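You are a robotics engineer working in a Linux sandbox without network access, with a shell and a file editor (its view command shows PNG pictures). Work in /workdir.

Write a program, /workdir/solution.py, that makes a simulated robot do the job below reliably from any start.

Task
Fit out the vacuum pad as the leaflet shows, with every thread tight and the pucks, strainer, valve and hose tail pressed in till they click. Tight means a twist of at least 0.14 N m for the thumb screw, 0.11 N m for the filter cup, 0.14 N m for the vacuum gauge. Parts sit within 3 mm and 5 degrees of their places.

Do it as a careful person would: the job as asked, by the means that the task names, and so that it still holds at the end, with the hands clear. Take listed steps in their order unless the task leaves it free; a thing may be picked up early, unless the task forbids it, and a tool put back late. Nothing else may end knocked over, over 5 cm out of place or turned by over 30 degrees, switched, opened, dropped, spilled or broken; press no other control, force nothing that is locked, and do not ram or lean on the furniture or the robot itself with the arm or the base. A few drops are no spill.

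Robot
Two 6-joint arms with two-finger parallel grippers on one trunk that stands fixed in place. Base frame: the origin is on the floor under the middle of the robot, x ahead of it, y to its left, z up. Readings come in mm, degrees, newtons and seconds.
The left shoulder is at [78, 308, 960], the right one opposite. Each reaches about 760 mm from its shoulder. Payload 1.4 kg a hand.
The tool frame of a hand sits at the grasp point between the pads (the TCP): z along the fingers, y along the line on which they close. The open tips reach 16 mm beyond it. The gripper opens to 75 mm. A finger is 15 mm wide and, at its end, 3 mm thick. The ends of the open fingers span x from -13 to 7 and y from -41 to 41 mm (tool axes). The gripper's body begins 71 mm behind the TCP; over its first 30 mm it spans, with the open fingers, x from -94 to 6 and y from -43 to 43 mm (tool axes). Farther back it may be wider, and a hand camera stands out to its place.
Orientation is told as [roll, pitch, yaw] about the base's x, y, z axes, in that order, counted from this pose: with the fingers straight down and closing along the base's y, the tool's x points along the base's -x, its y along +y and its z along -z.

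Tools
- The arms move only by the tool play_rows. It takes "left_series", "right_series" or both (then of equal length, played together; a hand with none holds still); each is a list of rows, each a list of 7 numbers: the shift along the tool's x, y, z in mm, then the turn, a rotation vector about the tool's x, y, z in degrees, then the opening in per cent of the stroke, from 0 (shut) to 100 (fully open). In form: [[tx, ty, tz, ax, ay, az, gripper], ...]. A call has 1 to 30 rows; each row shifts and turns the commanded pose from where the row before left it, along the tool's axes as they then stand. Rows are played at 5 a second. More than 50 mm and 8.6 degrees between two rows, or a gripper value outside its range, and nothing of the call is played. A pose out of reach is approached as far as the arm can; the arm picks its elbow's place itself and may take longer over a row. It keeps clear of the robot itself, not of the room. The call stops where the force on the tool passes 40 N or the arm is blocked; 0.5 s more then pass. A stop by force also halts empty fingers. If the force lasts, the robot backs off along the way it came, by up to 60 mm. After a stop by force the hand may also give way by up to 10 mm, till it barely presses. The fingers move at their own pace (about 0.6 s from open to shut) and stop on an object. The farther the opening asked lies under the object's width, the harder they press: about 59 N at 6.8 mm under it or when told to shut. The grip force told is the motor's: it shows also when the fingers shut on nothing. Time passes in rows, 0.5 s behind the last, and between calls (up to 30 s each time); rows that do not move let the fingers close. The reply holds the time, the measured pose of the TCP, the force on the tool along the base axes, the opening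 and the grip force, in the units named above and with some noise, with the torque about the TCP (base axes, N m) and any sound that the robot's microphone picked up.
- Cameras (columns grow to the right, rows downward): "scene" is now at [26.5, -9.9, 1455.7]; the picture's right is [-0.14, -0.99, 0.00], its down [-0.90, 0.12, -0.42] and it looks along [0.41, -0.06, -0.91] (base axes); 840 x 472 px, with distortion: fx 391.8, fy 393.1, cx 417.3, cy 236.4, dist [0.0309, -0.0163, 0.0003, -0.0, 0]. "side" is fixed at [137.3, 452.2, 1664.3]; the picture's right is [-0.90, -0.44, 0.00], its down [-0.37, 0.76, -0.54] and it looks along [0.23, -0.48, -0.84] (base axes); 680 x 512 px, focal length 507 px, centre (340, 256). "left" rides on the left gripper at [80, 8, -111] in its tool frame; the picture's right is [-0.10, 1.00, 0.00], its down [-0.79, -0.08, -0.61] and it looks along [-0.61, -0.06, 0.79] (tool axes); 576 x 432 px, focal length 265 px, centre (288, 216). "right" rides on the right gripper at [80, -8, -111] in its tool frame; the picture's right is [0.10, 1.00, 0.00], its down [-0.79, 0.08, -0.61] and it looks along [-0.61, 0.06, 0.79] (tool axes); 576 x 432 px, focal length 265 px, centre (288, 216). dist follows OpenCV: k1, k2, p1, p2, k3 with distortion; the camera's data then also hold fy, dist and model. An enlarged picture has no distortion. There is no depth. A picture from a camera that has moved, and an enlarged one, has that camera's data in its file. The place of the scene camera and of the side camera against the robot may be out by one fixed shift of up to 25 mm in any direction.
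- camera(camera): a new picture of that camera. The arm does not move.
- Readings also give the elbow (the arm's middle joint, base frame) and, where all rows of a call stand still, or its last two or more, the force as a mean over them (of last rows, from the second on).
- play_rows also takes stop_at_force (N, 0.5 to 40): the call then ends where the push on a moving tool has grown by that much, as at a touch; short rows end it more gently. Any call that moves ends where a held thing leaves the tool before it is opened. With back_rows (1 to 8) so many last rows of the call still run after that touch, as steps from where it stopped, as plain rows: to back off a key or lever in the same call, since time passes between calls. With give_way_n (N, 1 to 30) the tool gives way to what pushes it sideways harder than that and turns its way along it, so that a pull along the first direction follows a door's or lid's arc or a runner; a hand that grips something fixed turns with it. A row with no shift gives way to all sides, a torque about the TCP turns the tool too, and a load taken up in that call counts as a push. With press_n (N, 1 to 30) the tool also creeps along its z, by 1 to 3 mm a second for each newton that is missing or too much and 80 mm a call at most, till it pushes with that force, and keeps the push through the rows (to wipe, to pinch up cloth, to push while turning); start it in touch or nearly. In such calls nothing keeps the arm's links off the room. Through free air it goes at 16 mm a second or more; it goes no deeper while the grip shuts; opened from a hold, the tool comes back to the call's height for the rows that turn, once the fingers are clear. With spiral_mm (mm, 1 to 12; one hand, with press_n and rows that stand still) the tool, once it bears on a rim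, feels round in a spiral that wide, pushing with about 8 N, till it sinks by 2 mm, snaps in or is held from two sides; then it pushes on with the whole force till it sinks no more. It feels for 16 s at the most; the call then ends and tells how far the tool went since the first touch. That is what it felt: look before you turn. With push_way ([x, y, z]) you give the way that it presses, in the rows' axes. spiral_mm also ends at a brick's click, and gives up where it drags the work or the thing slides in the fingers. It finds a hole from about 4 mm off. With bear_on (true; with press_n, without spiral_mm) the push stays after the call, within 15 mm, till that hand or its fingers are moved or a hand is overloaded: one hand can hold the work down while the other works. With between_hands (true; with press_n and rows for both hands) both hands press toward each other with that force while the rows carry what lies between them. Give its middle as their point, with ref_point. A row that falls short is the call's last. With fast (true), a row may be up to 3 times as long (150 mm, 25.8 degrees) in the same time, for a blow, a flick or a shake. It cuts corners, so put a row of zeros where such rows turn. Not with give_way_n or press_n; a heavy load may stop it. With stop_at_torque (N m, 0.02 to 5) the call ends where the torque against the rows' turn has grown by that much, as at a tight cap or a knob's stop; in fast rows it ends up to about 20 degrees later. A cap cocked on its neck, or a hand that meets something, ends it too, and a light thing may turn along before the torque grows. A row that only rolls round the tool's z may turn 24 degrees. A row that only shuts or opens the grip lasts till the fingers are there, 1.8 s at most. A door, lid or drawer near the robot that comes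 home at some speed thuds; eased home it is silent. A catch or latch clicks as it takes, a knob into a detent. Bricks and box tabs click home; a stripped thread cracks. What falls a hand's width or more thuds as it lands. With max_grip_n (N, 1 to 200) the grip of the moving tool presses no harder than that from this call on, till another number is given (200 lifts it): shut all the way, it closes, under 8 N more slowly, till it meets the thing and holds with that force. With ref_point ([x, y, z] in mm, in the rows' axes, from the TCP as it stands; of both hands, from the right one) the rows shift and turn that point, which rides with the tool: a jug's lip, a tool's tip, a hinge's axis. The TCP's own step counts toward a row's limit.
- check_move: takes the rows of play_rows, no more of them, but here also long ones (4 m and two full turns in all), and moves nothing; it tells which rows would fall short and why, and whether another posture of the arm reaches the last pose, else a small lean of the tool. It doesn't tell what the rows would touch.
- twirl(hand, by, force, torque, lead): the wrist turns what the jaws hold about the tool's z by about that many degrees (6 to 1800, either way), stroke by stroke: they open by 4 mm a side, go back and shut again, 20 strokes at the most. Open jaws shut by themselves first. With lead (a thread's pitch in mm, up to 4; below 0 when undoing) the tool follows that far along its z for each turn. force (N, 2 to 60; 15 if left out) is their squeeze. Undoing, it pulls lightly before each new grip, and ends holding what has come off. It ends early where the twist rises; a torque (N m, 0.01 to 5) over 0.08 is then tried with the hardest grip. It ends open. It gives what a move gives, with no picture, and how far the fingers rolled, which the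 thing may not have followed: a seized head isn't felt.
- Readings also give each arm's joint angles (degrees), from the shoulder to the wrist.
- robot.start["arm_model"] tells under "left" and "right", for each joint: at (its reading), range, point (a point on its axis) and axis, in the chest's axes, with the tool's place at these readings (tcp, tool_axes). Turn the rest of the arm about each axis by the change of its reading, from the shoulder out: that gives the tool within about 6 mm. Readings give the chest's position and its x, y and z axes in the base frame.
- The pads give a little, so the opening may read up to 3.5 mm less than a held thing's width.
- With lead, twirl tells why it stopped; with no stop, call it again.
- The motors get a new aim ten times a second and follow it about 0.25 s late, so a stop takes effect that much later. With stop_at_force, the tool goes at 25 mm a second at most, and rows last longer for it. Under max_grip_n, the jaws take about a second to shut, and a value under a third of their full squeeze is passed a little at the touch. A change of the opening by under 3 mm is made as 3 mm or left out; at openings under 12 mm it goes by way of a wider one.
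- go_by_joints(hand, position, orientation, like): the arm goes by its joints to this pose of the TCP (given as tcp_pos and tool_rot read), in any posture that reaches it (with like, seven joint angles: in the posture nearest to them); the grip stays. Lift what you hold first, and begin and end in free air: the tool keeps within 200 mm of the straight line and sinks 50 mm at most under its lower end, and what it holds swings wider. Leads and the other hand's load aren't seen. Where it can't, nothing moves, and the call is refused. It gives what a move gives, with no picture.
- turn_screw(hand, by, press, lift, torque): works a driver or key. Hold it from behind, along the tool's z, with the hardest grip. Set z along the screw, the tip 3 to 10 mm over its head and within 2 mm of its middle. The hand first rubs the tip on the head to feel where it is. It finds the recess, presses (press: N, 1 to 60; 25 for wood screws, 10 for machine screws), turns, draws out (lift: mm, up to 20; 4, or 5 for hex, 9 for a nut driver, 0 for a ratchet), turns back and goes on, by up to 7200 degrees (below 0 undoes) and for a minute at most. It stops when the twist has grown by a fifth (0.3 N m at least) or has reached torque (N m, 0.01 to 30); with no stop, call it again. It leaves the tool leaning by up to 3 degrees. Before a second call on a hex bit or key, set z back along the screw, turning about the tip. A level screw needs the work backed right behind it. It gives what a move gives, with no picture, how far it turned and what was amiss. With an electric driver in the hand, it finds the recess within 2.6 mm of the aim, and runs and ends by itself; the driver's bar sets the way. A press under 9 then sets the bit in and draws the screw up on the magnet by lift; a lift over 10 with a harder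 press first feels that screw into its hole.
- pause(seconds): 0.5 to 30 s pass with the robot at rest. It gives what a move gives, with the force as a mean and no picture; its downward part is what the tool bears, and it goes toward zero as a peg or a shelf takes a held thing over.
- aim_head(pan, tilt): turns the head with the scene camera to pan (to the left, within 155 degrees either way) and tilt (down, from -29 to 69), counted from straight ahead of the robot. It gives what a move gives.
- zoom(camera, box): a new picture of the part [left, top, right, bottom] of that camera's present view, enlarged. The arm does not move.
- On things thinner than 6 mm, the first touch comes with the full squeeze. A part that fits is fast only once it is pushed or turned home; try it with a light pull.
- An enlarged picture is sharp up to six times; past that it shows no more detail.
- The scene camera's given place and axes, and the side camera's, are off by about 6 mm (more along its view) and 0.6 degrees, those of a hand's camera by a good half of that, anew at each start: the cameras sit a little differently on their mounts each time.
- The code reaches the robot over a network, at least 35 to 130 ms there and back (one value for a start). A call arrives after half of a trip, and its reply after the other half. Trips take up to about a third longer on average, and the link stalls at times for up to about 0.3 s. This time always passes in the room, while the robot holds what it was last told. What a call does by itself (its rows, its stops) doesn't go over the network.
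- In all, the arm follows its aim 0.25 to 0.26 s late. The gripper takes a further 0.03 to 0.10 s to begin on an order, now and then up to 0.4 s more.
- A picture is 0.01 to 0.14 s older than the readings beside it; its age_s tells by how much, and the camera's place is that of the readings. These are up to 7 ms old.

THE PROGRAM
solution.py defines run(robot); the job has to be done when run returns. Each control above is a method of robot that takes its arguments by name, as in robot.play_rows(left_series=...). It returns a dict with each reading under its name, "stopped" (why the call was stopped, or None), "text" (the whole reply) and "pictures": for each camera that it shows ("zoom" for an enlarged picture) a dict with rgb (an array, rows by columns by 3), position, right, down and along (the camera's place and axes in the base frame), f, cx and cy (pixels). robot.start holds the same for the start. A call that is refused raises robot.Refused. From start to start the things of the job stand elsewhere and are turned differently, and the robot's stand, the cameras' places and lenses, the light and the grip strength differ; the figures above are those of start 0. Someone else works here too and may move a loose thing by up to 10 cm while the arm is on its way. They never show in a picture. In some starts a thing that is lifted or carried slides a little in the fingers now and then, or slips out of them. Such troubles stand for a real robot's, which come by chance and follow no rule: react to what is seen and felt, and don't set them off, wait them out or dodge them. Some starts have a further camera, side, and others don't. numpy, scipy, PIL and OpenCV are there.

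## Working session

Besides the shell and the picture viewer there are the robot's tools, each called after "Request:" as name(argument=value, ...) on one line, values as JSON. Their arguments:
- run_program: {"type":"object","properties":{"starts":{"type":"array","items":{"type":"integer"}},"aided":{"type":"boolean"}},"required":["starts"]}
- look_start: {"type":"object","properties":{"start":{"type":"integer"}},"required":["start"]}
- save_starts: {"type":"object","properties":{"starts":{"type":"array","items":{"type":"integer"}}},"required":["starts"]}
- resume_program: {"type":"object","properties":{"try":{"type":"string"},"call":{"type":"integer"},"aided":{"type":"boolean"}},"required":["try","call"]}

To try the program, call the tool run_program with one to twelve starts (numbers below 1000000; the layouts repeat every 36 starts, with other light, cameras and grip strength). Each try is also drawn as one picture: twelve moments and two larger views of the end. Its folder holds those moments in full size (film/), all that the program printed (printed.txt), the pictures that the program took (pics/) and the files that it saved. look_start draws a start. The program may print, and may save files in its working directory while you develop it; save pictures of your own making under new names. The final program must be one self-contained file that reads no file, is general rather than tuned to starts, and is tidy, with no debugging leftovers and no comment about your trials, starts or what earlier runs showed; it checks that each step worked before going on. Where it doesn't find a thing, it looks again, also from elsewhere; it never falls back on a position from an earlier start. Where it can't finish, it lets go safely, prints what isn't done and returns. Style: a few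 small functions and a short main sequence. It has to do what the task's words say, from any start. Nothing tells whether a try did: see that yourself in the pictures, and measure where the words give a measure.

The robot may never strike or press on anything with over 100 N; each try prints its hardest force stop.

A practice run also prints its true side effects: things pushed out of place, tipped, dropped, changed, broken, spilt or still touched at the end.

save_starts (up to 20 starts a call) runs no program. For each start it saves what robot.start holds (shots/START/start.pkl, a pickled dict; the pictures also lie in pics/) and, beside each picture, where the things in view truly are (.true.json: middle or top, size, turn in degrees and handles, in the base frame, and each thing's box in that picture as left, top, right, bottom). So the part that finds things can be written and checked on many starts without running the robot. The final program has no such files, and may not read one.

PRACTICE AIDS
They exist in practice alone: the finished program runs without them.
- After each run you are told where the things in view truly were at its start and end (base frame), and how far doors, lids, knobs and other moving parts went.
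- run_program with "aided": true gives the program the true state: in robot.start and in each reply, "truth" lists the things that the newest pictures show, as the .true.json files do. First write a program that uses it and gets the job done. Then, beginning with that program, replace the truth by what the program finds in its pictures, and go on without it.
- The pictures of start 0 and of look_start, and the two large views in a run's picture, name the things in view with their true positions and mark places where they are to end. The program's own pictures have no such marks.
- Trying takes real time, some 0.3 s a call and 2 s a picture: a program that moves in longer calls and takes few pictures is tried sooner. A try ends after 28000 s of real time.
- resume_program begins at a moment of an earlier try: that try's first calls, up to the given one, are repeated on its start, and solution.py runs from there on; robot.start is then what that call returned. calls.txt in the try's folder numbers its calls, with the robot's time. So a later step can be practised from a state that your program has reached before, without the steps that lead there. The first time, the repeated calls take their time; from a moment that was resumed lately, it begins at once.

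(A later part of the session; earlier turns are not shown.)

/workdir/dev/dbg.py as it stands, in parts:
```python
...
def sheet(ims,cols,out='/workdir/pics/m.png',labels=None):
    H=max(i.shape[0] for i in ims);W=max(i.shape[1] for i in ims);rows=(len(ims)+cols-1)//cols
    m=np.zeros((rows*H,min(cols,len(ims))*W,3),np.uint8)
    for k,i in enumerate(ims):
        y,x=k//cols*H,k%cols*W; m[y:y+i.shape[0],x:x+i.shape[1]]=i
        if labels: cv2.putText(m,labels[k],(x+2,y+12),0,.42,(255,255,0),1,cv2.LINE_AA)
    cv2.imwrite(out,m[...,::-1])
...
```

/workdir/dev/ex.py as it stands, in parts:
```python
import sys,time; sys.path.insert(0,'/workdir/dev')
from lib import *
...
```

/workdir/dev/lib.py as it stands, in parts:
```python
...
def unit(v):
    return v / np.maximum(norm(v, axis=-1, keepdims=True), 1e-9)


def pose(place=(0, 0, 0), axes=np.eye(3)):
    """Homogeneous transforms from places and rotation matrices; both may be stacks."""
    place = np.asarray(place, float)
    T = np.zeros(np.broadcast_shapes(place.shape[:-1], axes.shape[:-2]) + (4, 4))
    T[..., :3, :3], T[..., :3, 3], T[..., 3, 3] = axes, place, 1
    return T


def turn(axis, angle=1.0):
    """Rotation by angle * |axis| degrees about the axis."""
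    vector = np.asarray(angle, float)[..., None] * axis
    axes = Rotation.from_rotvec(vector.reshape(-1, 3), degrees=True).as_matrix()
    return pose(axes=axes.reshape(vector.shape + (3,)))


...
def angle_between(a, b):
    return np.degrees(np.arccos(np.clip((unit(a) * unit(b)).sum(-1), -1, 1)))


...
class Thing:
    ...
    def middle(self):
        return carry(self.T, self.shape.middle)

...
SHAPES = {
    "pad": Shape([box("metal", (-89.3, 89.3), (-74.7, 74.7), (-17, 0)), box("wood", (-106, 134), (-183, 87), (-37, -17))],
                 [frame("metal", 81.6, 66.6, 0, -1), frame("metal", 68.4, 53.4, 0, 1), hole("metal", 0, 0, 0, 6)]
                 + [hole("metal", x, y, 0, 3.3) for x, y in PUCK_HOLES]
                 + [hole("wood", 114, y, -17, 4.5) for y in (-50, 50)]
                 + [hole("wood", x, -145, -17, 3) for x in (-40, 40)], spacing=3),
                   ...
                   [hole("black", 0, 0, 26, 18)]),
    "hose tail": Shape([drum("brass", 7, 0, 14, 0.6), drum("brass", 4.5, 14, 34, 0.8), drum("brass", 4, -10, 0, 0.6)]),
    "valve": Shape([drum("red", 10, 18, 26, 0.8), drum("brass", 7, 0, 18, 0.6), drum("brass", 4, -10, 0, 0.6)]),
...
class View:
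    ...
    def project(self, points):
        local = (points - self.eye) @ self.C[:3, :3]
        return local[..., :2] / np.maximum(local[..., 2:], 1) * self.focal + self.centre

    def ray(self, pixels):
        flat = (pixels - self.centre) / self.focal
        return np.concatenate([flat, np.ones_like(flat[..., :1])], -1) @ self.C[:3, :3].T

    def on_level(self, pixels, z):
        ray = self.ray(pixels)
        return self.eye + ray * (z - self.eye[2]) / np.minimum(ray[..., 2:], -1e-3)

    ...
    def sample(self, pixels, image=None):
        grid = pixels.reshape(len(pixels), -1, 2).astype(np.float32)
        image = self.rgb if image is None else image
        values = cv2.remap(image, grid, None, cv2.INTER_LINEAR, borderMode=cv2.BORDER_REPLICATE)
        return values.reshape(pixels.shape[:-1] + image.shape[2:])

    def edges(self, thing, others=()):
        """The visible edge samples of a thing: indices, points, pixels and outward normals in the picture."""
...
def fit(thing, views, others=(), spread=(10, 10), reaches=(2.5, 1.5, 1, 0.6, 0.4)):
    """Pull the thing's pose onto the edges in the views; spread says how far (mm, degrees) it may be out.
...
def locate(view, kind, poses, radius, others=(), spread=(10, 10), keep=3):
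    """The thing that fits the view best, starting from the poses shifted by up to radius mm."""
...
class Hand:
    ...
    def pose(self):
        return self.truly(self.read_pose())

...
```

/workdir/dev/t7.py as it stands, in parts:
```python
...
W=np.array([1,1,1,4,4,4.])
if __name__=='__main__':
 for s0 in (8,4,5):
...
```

View /workdir/pics/m.png

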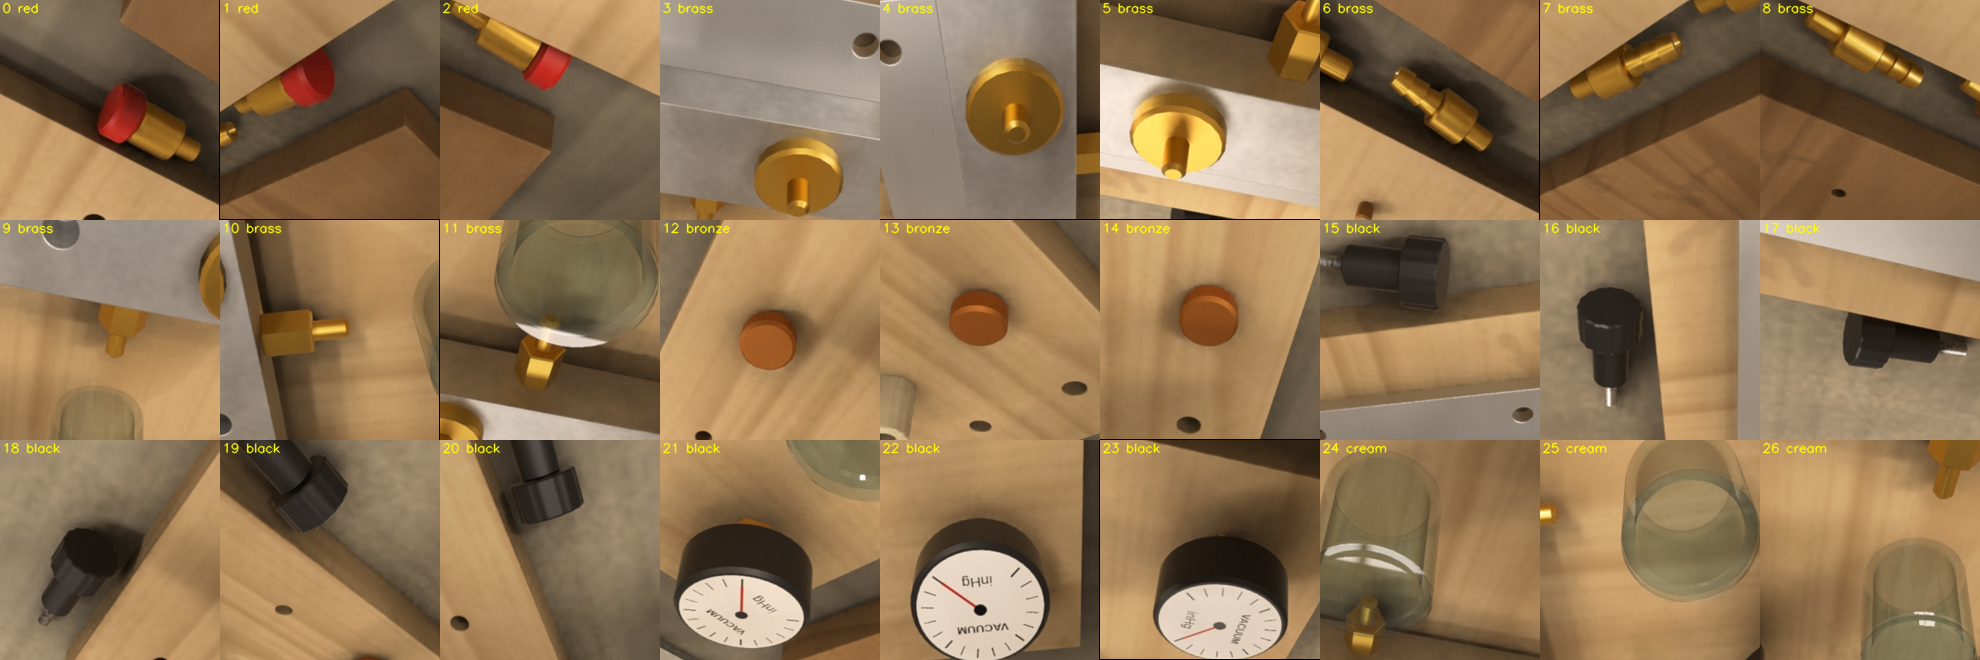

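```bash
cd /workdir && cat > dev/u9.py <<'E'
import sys,glob; sys.path.insert(0,'/workdir/dev')
from ex import *
v,Tp,Tb,out,F=pickle.load(open('runs/013_start7/close.pkl','rb'))
for o in out:
    for a in o[2:4]: a.rgb=a.rgb.astype(np.float32)
def rect(view,O,ex,ey,xr,yr,k=9,th=None):
    g=np.mgrid[yr[1]:yr[0]:-1/k,xr[0]:xr[1]:1/k]; P=O+g[1][...,None]*ex+g[0][...,None]*ey
    im=np.clip(view.sample(view.project(P))**.8*3.1,0,255).astype(np.uint8).copy()
    for x in range(xr[0],xr[1]):
        for y in range(yr[0]+1,yr[1]+1):
            if x%2==0 and y%2==0:
                c=(int((x-xr[0])*k),int((yr[1]-y)*k)); cv2.circle(im,c,1 if x%10==0 and y%10==0 else 0,(0,255,255) if x%10==0 or y%10==0 else (0,140,255),-1)
                if x==0 and y==0: cv2.circle(im,c,4,(0,255,0),1)
    if th is not None:
        px=view.edges(th)[2]; r=view.ray(px); n=np.cross(ex,ey); Q=view.eye+r*(((O-view.eye)@n)/(r@n))[:,None]-O
        for x,y in zip((Q@ex-xr[0])*k,(yr[1]-Q@ey)*k): cv2.circle(im,(int(x+.5),int(y+.5)),0,(255,0,255),-1)
    return im
def solve(kind,ids,poses,wide=0):
    V=[out[i][2+wide] for i in ids]
    th=locate(V[0],kind,poses,25 if not wide else 30,spread=(3,8),keep=6)
    def sc(d):
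        t=Thing(kind,pose(d*unit(th.middle()-V[0].eye))@th.T); return fit(t,V,spread=(5,8),reaches=(3,2,1.5,1))[0],t
    th=max((sc(d) for d in range(-16,17,4)),key=lambda x:x[0])[1]
    return th,V
if __name__=='__main__':
  z0=Tp[2,3]-37; ims=[]
  for kind,ids,z in (('valve',(0,1,2),8),('hose tail',(6,8,7),7),('screw',(16,15,17),8)):
    p=v.on_level(v.project(out[ids[0]][1]),z0+z)
    th,V=solve(kind,ids,pose(p)@(turn(Z,np.arange(0,360,10))[:,None]@turn(Y,[78,90,100])).reshape(-1,4,4)@pose(-SHAPES[kind].middle))
    print(kind,th.middle()-[0,0,z0],angle_between(th.T[:3,2],Z))
    for a in V[:2]:
        ax=th.T[:3,2]; ims.append(rect(a,th.T[:3,3],ax,unit(np.cross(ax,a.eye-th.middle())),(-20,42),(-14,14),12,th))
  sheet(ims,2)
E
OMP_NUM_THREADS=1 python3 dev/u9.py
```

```text
valve [ 366.09 -233.09   13.57] 82.12459691998248
hose tail [ 420.57 -231.77    7.29] 90.01504628120138
screw [ 460.46 -495.67    9.74] 74.70613321513741
```

View /workdir/pics/m.png

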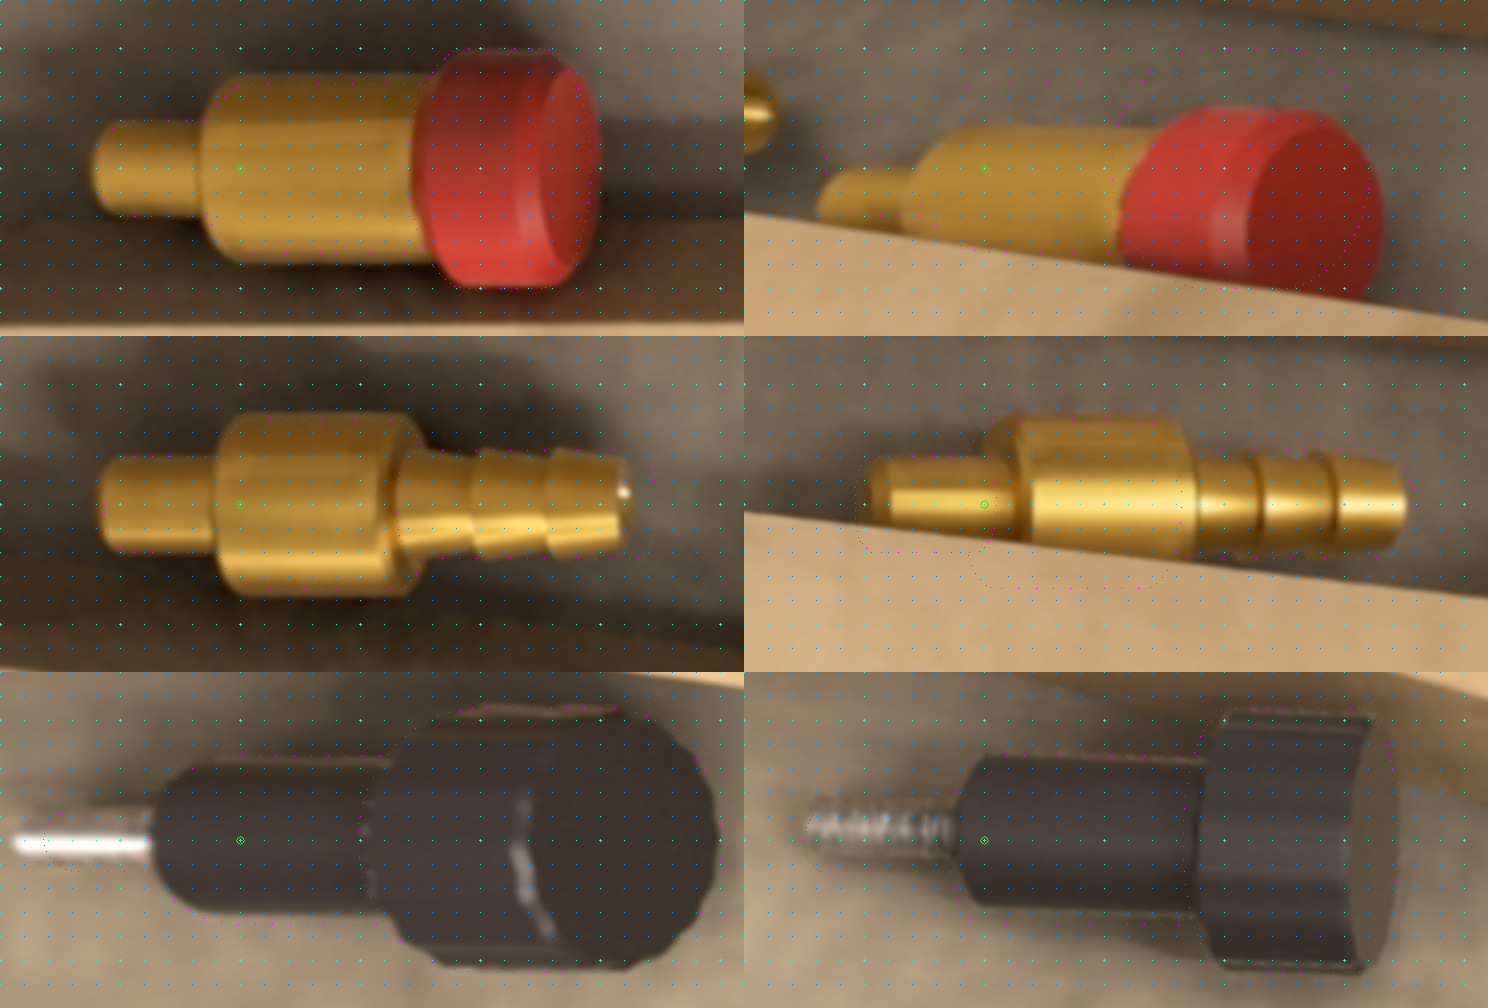

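```bash
cd /workdir; ls; wc -l src/*.py dev/*.py; cat build.py; ls runs
```

```text
build.py
dev
lst.py
mont.py
pics
runs
shots
solution.py
src
start0
   104 src/a_geometry.py
   141 src/b_shapes.py
   199 src/c_vision.py
   121 src/d_survey.py
   125 src/e_arm.py
    33 dev/dbg.py
    44 dev/ex.py
    42 dev/kin.py
   690 dev/lib.py
    27 dev/t1.py
    13 dev/t10.py
    41 dev/t2.py
    30 dev/t3.py
    36 dev/t4.py
    21 dev/t5.py
     8 dev/t6.py
    29 dev/t7.py
    11 dev/t8.py
    20 dev/t9.py
    11 dev/u1.py
    26 dev/u2.py
    33 dev/u3.py
    23 dev/u4.py
    11 dev/u5.py
    24 dev/u6.py
    27 dev/u7.py
     7 dev/u8.py
    33 dev/u9.py
    36 dev/vis.py
  1966 total
import glob,sys
src=''.join(open(f).read() for f in sorted(glob.glob('/workdir/src/*.py')))
open('/workdir/dev/lib.py','w').write(src)
001_start0
003_start0
004_start8
005_start4
005_start5
005_start8
006_start8
007_start8
008_start0
008_start1
008_start10
008_start11
008_start2
008_start3
008_start4
008_start5
008_start6
008_start7
008_start8
008_start9
010_start12
010_start13
010_start14
010_start15
010_start16
010_start17
010_start18
010_start19
011_start7
012_start7
013_start7
```

```bash
cd /workdir; cat src/a_geometry.py src/b_shapes.py
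```

```text
import itertools

import cv2
import numpy as np
from numpy.linalg import inv, norm
from scipy.optimize import least_squares
from scipy.spatial import ConvexHull
from scipy.spatial.transform import Rotation

# ---------------------------------------------------------------- geometry (mm, degrees)

X, Y, Z = np.eye(3)
DOWN = np.diag([-1.0, 1, -1])


def unit(v):
    return v / np.maximum(norm(v, axis=-1, keepdims=True), 1e-9)


def pose(place=(0, 0, 0), axes=np.eye(3)):
    """Homogeneous transforms from places and rotation matrices; both may be stacks."""
    place = np.asarray(place, float)
    T = np.zeros(np.broadcast_shapes(place.shape[:-1], axes.shape[:-2]) + (4, 4))
    T[..., :3, :3], T[..., :3, 3], T[..., 3, 3] = axes, place, 1
    return T


def turn(axis, angle=1.0):
    """Rotation by angle * |axis| degrees about the axis."""
    vector = np.asarray(angle, float)[..., None] * axis
    axes = Rotation.from_rotvec(vector.reshape(-1, 3), degrees=True).as_matrix()
    return pose(axes=axes.reshape(vector.shape + (3,)))


def rotvec(T):
    return Rotation.from_matrix(T[..., :3, :3]).as_rotvec(degrees=True)


def step(v):
    """The transform of a shift v[:3] and a rotation vector v[3:]."""
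    return pose(v[:3]) @ turn(v[3:])


def gap(A, B):
    """The step that leads from pose A to pose B, in the axes of A."""
    D = inv(A) @ B
    return np.concatenate([D[..., :3, 3], rotvec(D)], -1)


def carry(T, points):
    return points @ np.swapaxes(T[..., :3, :3], -1, -2) + (T[..., None, :3, 3] if T.ndim > 2 else T[:3, 3])


def angle_between(a, b):
    return np.degrees(np.arccos(np.clip((unit(a) * unit(b)).sum(-1), -1, 1)))


def swing(a, b):
    """The shortest rotation that lays direction a on direction b."""
    return turn(unit(np.cross(a, b) + 1e-7 * np.cross(a, [0.6, 0.8, 0.1])), angle_between(a, b))


def about(point, T):
    """T applied about a point instead of the origin."""
    return pose(point) @ T @ pose(-np.asarray(point, float))


# ---------------------------------------------------------------- arm kinematics

SIDES = {"left": -1, "right": 1}
SHOULDER, UPPER, FORE, CRANK, WRIST, TOOL = 20, 264, 245, 60, 74, np.array([44, 0, 166.4])
LOWEST, HIGHEST = np.array([-148, -88, 22, -88, 2, -118]), np.array([173, 118, 175, 88, 178, 118])


def arm_base(side):
    return np.array([60.0, -300 * side, 960])


def forward(side, q):
    """Tool poses for joint angles q[..., 6]."""
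    q = np.moveaxis(q, -1, 0)
    return (pose(arm_base(side)) @ turn(Z, side * q[0]) @ pose(SHOULDER * X) @ turn(Y, q[1]) @ pose(UPPER * Z)
            @ turn(Y, q[2]) @ pose([-CRANK, 0, FORE]) @ turn(Y, q[3]) @ pose(WRIST * Z)
            @ turn(X, side * (q[4] - 90)) @ turn(Z, side * q[5]) @ pose(TOOL))


def inverse(side, T):
    """Elbow-up joint angles for tool poses, and their margin to the joint limits (below 0: out of reach)."""
    wrist = T[..., :3, 3] - T[..., :3, :3] @ TOOL - arm_base(side)
    heading = np.arctan2(wrist[..., 1], wrist[..., 0])
    M = (turn(Z, -np.degrees(heading)) @ T)[..., :3, :3]
    pitch = np.arctan2(M[..., 0, 2], M[..., 2, 2]) % (2 * np.pi)
    out = np.hypot(wrist[..., 0], wrist[..., 1]) - SHOULDER - WRIST * np.sin(pitch)
    up, fore = wrist[..., 2] - WRIST * np.cos(pitch), np.hypot(FORE, CRANK)
    stretch = (out ** 2 + up ** 2 - UPPER ** 2 - fore ** 2) / (2 * UPPER * fore)
    bend = np.arccos(np.clip(stretch, -1, 1))
    lean = np.arctan2(out, up) - np.arctan2(fore * np.sin(bend), UPPER + fore * np.cos(bend))
    elbow = bend + np.arctan2(CRANK, FORE)
    q = np.degrees(np.stack([side * heading, lean, elbow, pitch - lean - elbow,
                             np.pi / 2 - side * np.arcsin(np.clip(M[..., 1, 2], -1, 1)),
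                             side * np.arctan2(M[..., 1, 0], M[..., 1, 1])], -1))
    return q, np.minimum(q - LOWEST, HIGHEST - q).min(-1) - 100 * np.maximum(stretch - 1, 0)


# ---------------------------------------------------------------- shapes of the things

def box(material, xs, ys, zs):
    return material, np.array(list(itertools.product(xs, ys, zs)), float)


def lathe(material, profile, at=np.eye(4), sides=32):
    """A convex piece turned about z from a profile of (radius, height) pairs."""
    around = turn(Z, np.arange(sides) * 360 / sides)[:, :3, 0]
    return material, carry(at, np.vstack([r * around + z * Z for r, z in profile]))


def drum(material, radius, low, high, chamfer=0.0, **options):
    profile = [(radius - chamfer, low), (radius, low + chamfer), (radius, high - chamfer), (radius - chamfer, high)]
    return lathe(material, sorted(set(profile)), **options)


def hole(material, x, y, z, radius):
    """A round mark on a level face; it runs clockwise, as the material lies outside."""
    return material, np.array([x, y, z]) + radius * turn(Z, np.arange(20) * -18)[:, :3, 0]


def frame(material, x, y, z, way):
    """A rectangular mark on a level face, with the material inside (way 1) or outside (way -1)."""
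    return material, np.array([[x, y, z], [-x, y, z], [-x, -y, z], [x, -y, z]], float)[::way]


class Shape:
    """A rigid body made of convex pieces, with samples along its edges and marks."""

    def __init__(self, pieces, marks=(), spacing=1.5):
        self.pieces, self.planes, edges = pieces, [], []
        for material, corners in pieces:
            hull = ConvexHull(corners)
            self.planes.append(np.unique(hull.equations.round(5), axis=0))
            for face, others in enumerate(hull.neighbors):
                for k, other in enumerate(others):
                    a, b = hull.equations[[face, other], :3]
                    if face < other and a @ b < 0.9999:
                        edges.append((material, *corners[np.delete(hull.simplices[face], k)], a, b, a + b))
        for material, line in marks:
            edges += [(material, p, q, Z, Z, np.cross(q - p, Z)) for p, q in zip(line, np.roll(line, -1, 0))]
        material, start, end, face_a, face_b, outward = (np.array(column) for column in zip(*edges))
        length = norm(end - start, axis=1)
        count = np.ceil(length / spacing).astype(int)
        edge, part = np.repeat(np.arange(len(count)), count), np.concatenate([(np.arange(n) + 0.5) / n for n in count])
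        self.points = start[edge] + (end - start)[edge] * part[:, None]
        self.material, self.length = material[edge], (length / count)[edge]
        self.tangent, self.outward = unit(end - start)[edge], unit(outward)[edge]
        self.face_a, self.face_b = face_a[edge], face_b[edge]
        bend = (self.face_a * self.face_b).sum(1)
        self.drawn = (bend < 0.3) | (bend > 0.9999)
        self.corners = np.vstack([corners for _, corners in pieces])
        self.middle = (self.corners.min(0) + self.corners.max(0)) / 2
        self.radius = norm(self.corners - self.middle, axis=1).max()

    def blocks(self, points, eye):
        """Which of the points this shape hides from the eye (both in its own frame)."""
        hidden, ray = np.zeros(len(points), bool), eye - points
        for (material, _), planes in zip(self.pieces, self.planes):
            if material != "clear":
                height, climb = points @ planes[:, :3].T + planes[:, 3] + 0.06, ray @ planes[:, :3].T
                cross = -height / np.where(climb == 0, 1e-9, climb)
                hidden |= np.where(climb < 0, cross, 0).max(1, initial=0) < np.where(climb < 0, 0.7, cross).min(1)
        return hidden


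class Thing:
    def __init__(self, kind, T, shape=None):
        self.kind, self.T, self.shape = kind, T, shape or SHAPES[kind]

    def middle(self):
        return carry(self.T, self.shape.middle)

    def hides(self, points, eye):
        back = inv(self.T)
        return self.shape.blocks(carry(back, points), carry(back, eye))

    def outline(self, eye, others=()):
        """Indices of the edge samples that show from the eye."""
        shape, own_eye = self.shape, carry(inv(self.T), eye)
        a, b = (((own_eye - shape.points) * face).sum(1) > 0 for face in (shape.face_a, shape.face_b))
        index = np.flatnonzero((a != b) | (a & b & shape.drawn))
        index = index[~shape.blocks(shape.points[index], own_eye)]
        for other in others:
            index = index[~other.hides(carry(self.T, shape.points[index]), eye)]
        return index


PUCK_HOLES = list(itertools.product((38, -38), (27, -27)))
BOARD = box("pine", (-140, 140), (-115, 115), (0, 18))
SIDEWAYS = pose([0, 0, 9]) @ turn(X, -90)
SHAPES = {
    "pad": Shape([box("metal", (-89.3, 89.3), (-74.7, 74.7), (-17, 0)), box("wood", (-106, 134), (-183, 87), (-37, -17))],
                 [frame("metal", 81.6, 66.6, 0, -1), frame("metal", 68.4, 53.4, 0, 1), hole("metal", 0, 0, 0, 6)]
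                 + [hole("metal", x, y, 0, 3.3) for x, y in PUCK_HOLES]
                 + [hole("wood", 114, y, -17, 4.5) for y in (-50, 50)]
                 + [hole("wood", x, -145, -17, 3) for x in (-40, 40)], spacing=3),
    "left board": Shape([BOARD], [hole("pine", -110, y, 18, 3.6) for y in (75, 25, -25, -75)], spacing=4),
    "right board": Shape([BOARD], [hole("pine", -110, y, 18, r) for y, r in ((80, 4.6), (25, 6.2), (-30, 3.3), (-85, 3.3))]
                         + [hole("pine", 100, 80, 18, 4.6)], spacing=4),
    "leaflet": Shape([("paper", carry(turn(Y, 29), box("paper", (0, 2), (-217, 217), (0, 302))[1])),
                      box("paper", (15, 190), (-217, 217), (0, 3))], spacing=8),
    "manifold": Shape([box("metal", (-82, 82), (-18, 18), (0, 24)), box("metal", (-55, 55), (-45, -18), (0, 5)),
                       drum("brass", 15, 24, 31, 0.6, at=pose([-25, 0, 0])), drum("brass", 3.5, 31, 41, 0.6, at=pose([-25, 0, 0])),
                       drum("brass", 8, 18, 35, at=SIDEWAYS, sides=6), drum("brass", 3, 35, 49, 0.6, at=SIDEWAYS)],
                      [hole("metal", x, 0, 24, 4.5) for x in (-66, 23, 66)] + [hole("metal", x, -33, 5, 3.5) for x in (-40, 40)],
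                      spacing=2.5),
    "screw": Shape([drum("black", 11, 20, 32, 0.6), drum("black", 7, 0, 20), drum("steel", 2.6, -14, 0, 0.6)]),
    "puck": Shape([drum("blue", 10, 0, 8, 0.8), drum("blue", 3, -9, 0, 0.6)]),
    "strainer": Shape([drum("bronze", 9.5, 0, 7, 0.8), drum("bronze", 5.5, -9, 0, 0.6)]),
    "long strip": Shape([box("black", (-81, 81), (-6, 6), (-6.5, 6.5))], spacing=2),
    "short strip": Shape([box("black", (-53, 53), (-6, 6), (-6.5, 6.5))], spacing=2),
    "fence": Shape([box("beech", (-70, 70), (-8, 8), (0, 36))]
                   + [drum("beech", 4, -12, 0, 0.6, at=pose(x * X)) for x in (-50, 50)], spacing=2),
    "cartridge": Shape([drum("cream", 9, 0, 24, 0.5)], [hole("cream", 0, 0, 24, 4)]),
    "cup": Shape([drum("clear", 18, 0, 40, 0.5)]),
    "gauge": Shape([drum("black", 20, 10, 26, 0.8), drum("brass", 7, 0, 10, sides=6), drum("brass", 4, -10, 0, 0.6)],
                   [hole("black", 0, 0, 26, 18)]),
    "hose tail": Shape([drum("brass", 7, 0, 14, 0.6), drum("brass", 4.5, 14, 34, 0.8), drum("brass", 4, -10, 0, 0.6)]),
    "valve": Shape([drum("red", 10, 18, 26, 0.8), drum("brass", 7, 0, 18, 0.6), drum("brass", 4, -10, 0, 0.6)]),
}

FINGER = [(16, -6, 3), (-12, -32, 7), (-42, -60, 17), (-58, -103, 22), (-71, -103, 22)]  # z, back edge, thickness


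def finger_shape(way):
    rings = [box("dark", (back, 6), (0, way * thick), (z,))[1] for z, back, thick in FINGER]
    return Shape([("dark", np.vstack(pair)) for pair in zip(rings, rings[1:])], spacing=2)


FINGERS = {way: finger_shape(way) for way in (1, -1)}
PALM = Shape([box("dark", (-100, 6), (-43, 43), (-115, -71)), box("dark", (-75, -13), (-32, 32), (-200, -115)),
              box("dark", (6, 102), (-24, 24), (-142, -106))], spacing=10)


def gripper(T, width):
    """The fingers and the palm of a hand at tool pose T."""
    return [Thing("finger", T @ pose(way * width / 2 * Y), FINGERS[way]) for way in (1, -1)] + [Thing("palm", T, PALM)]
```

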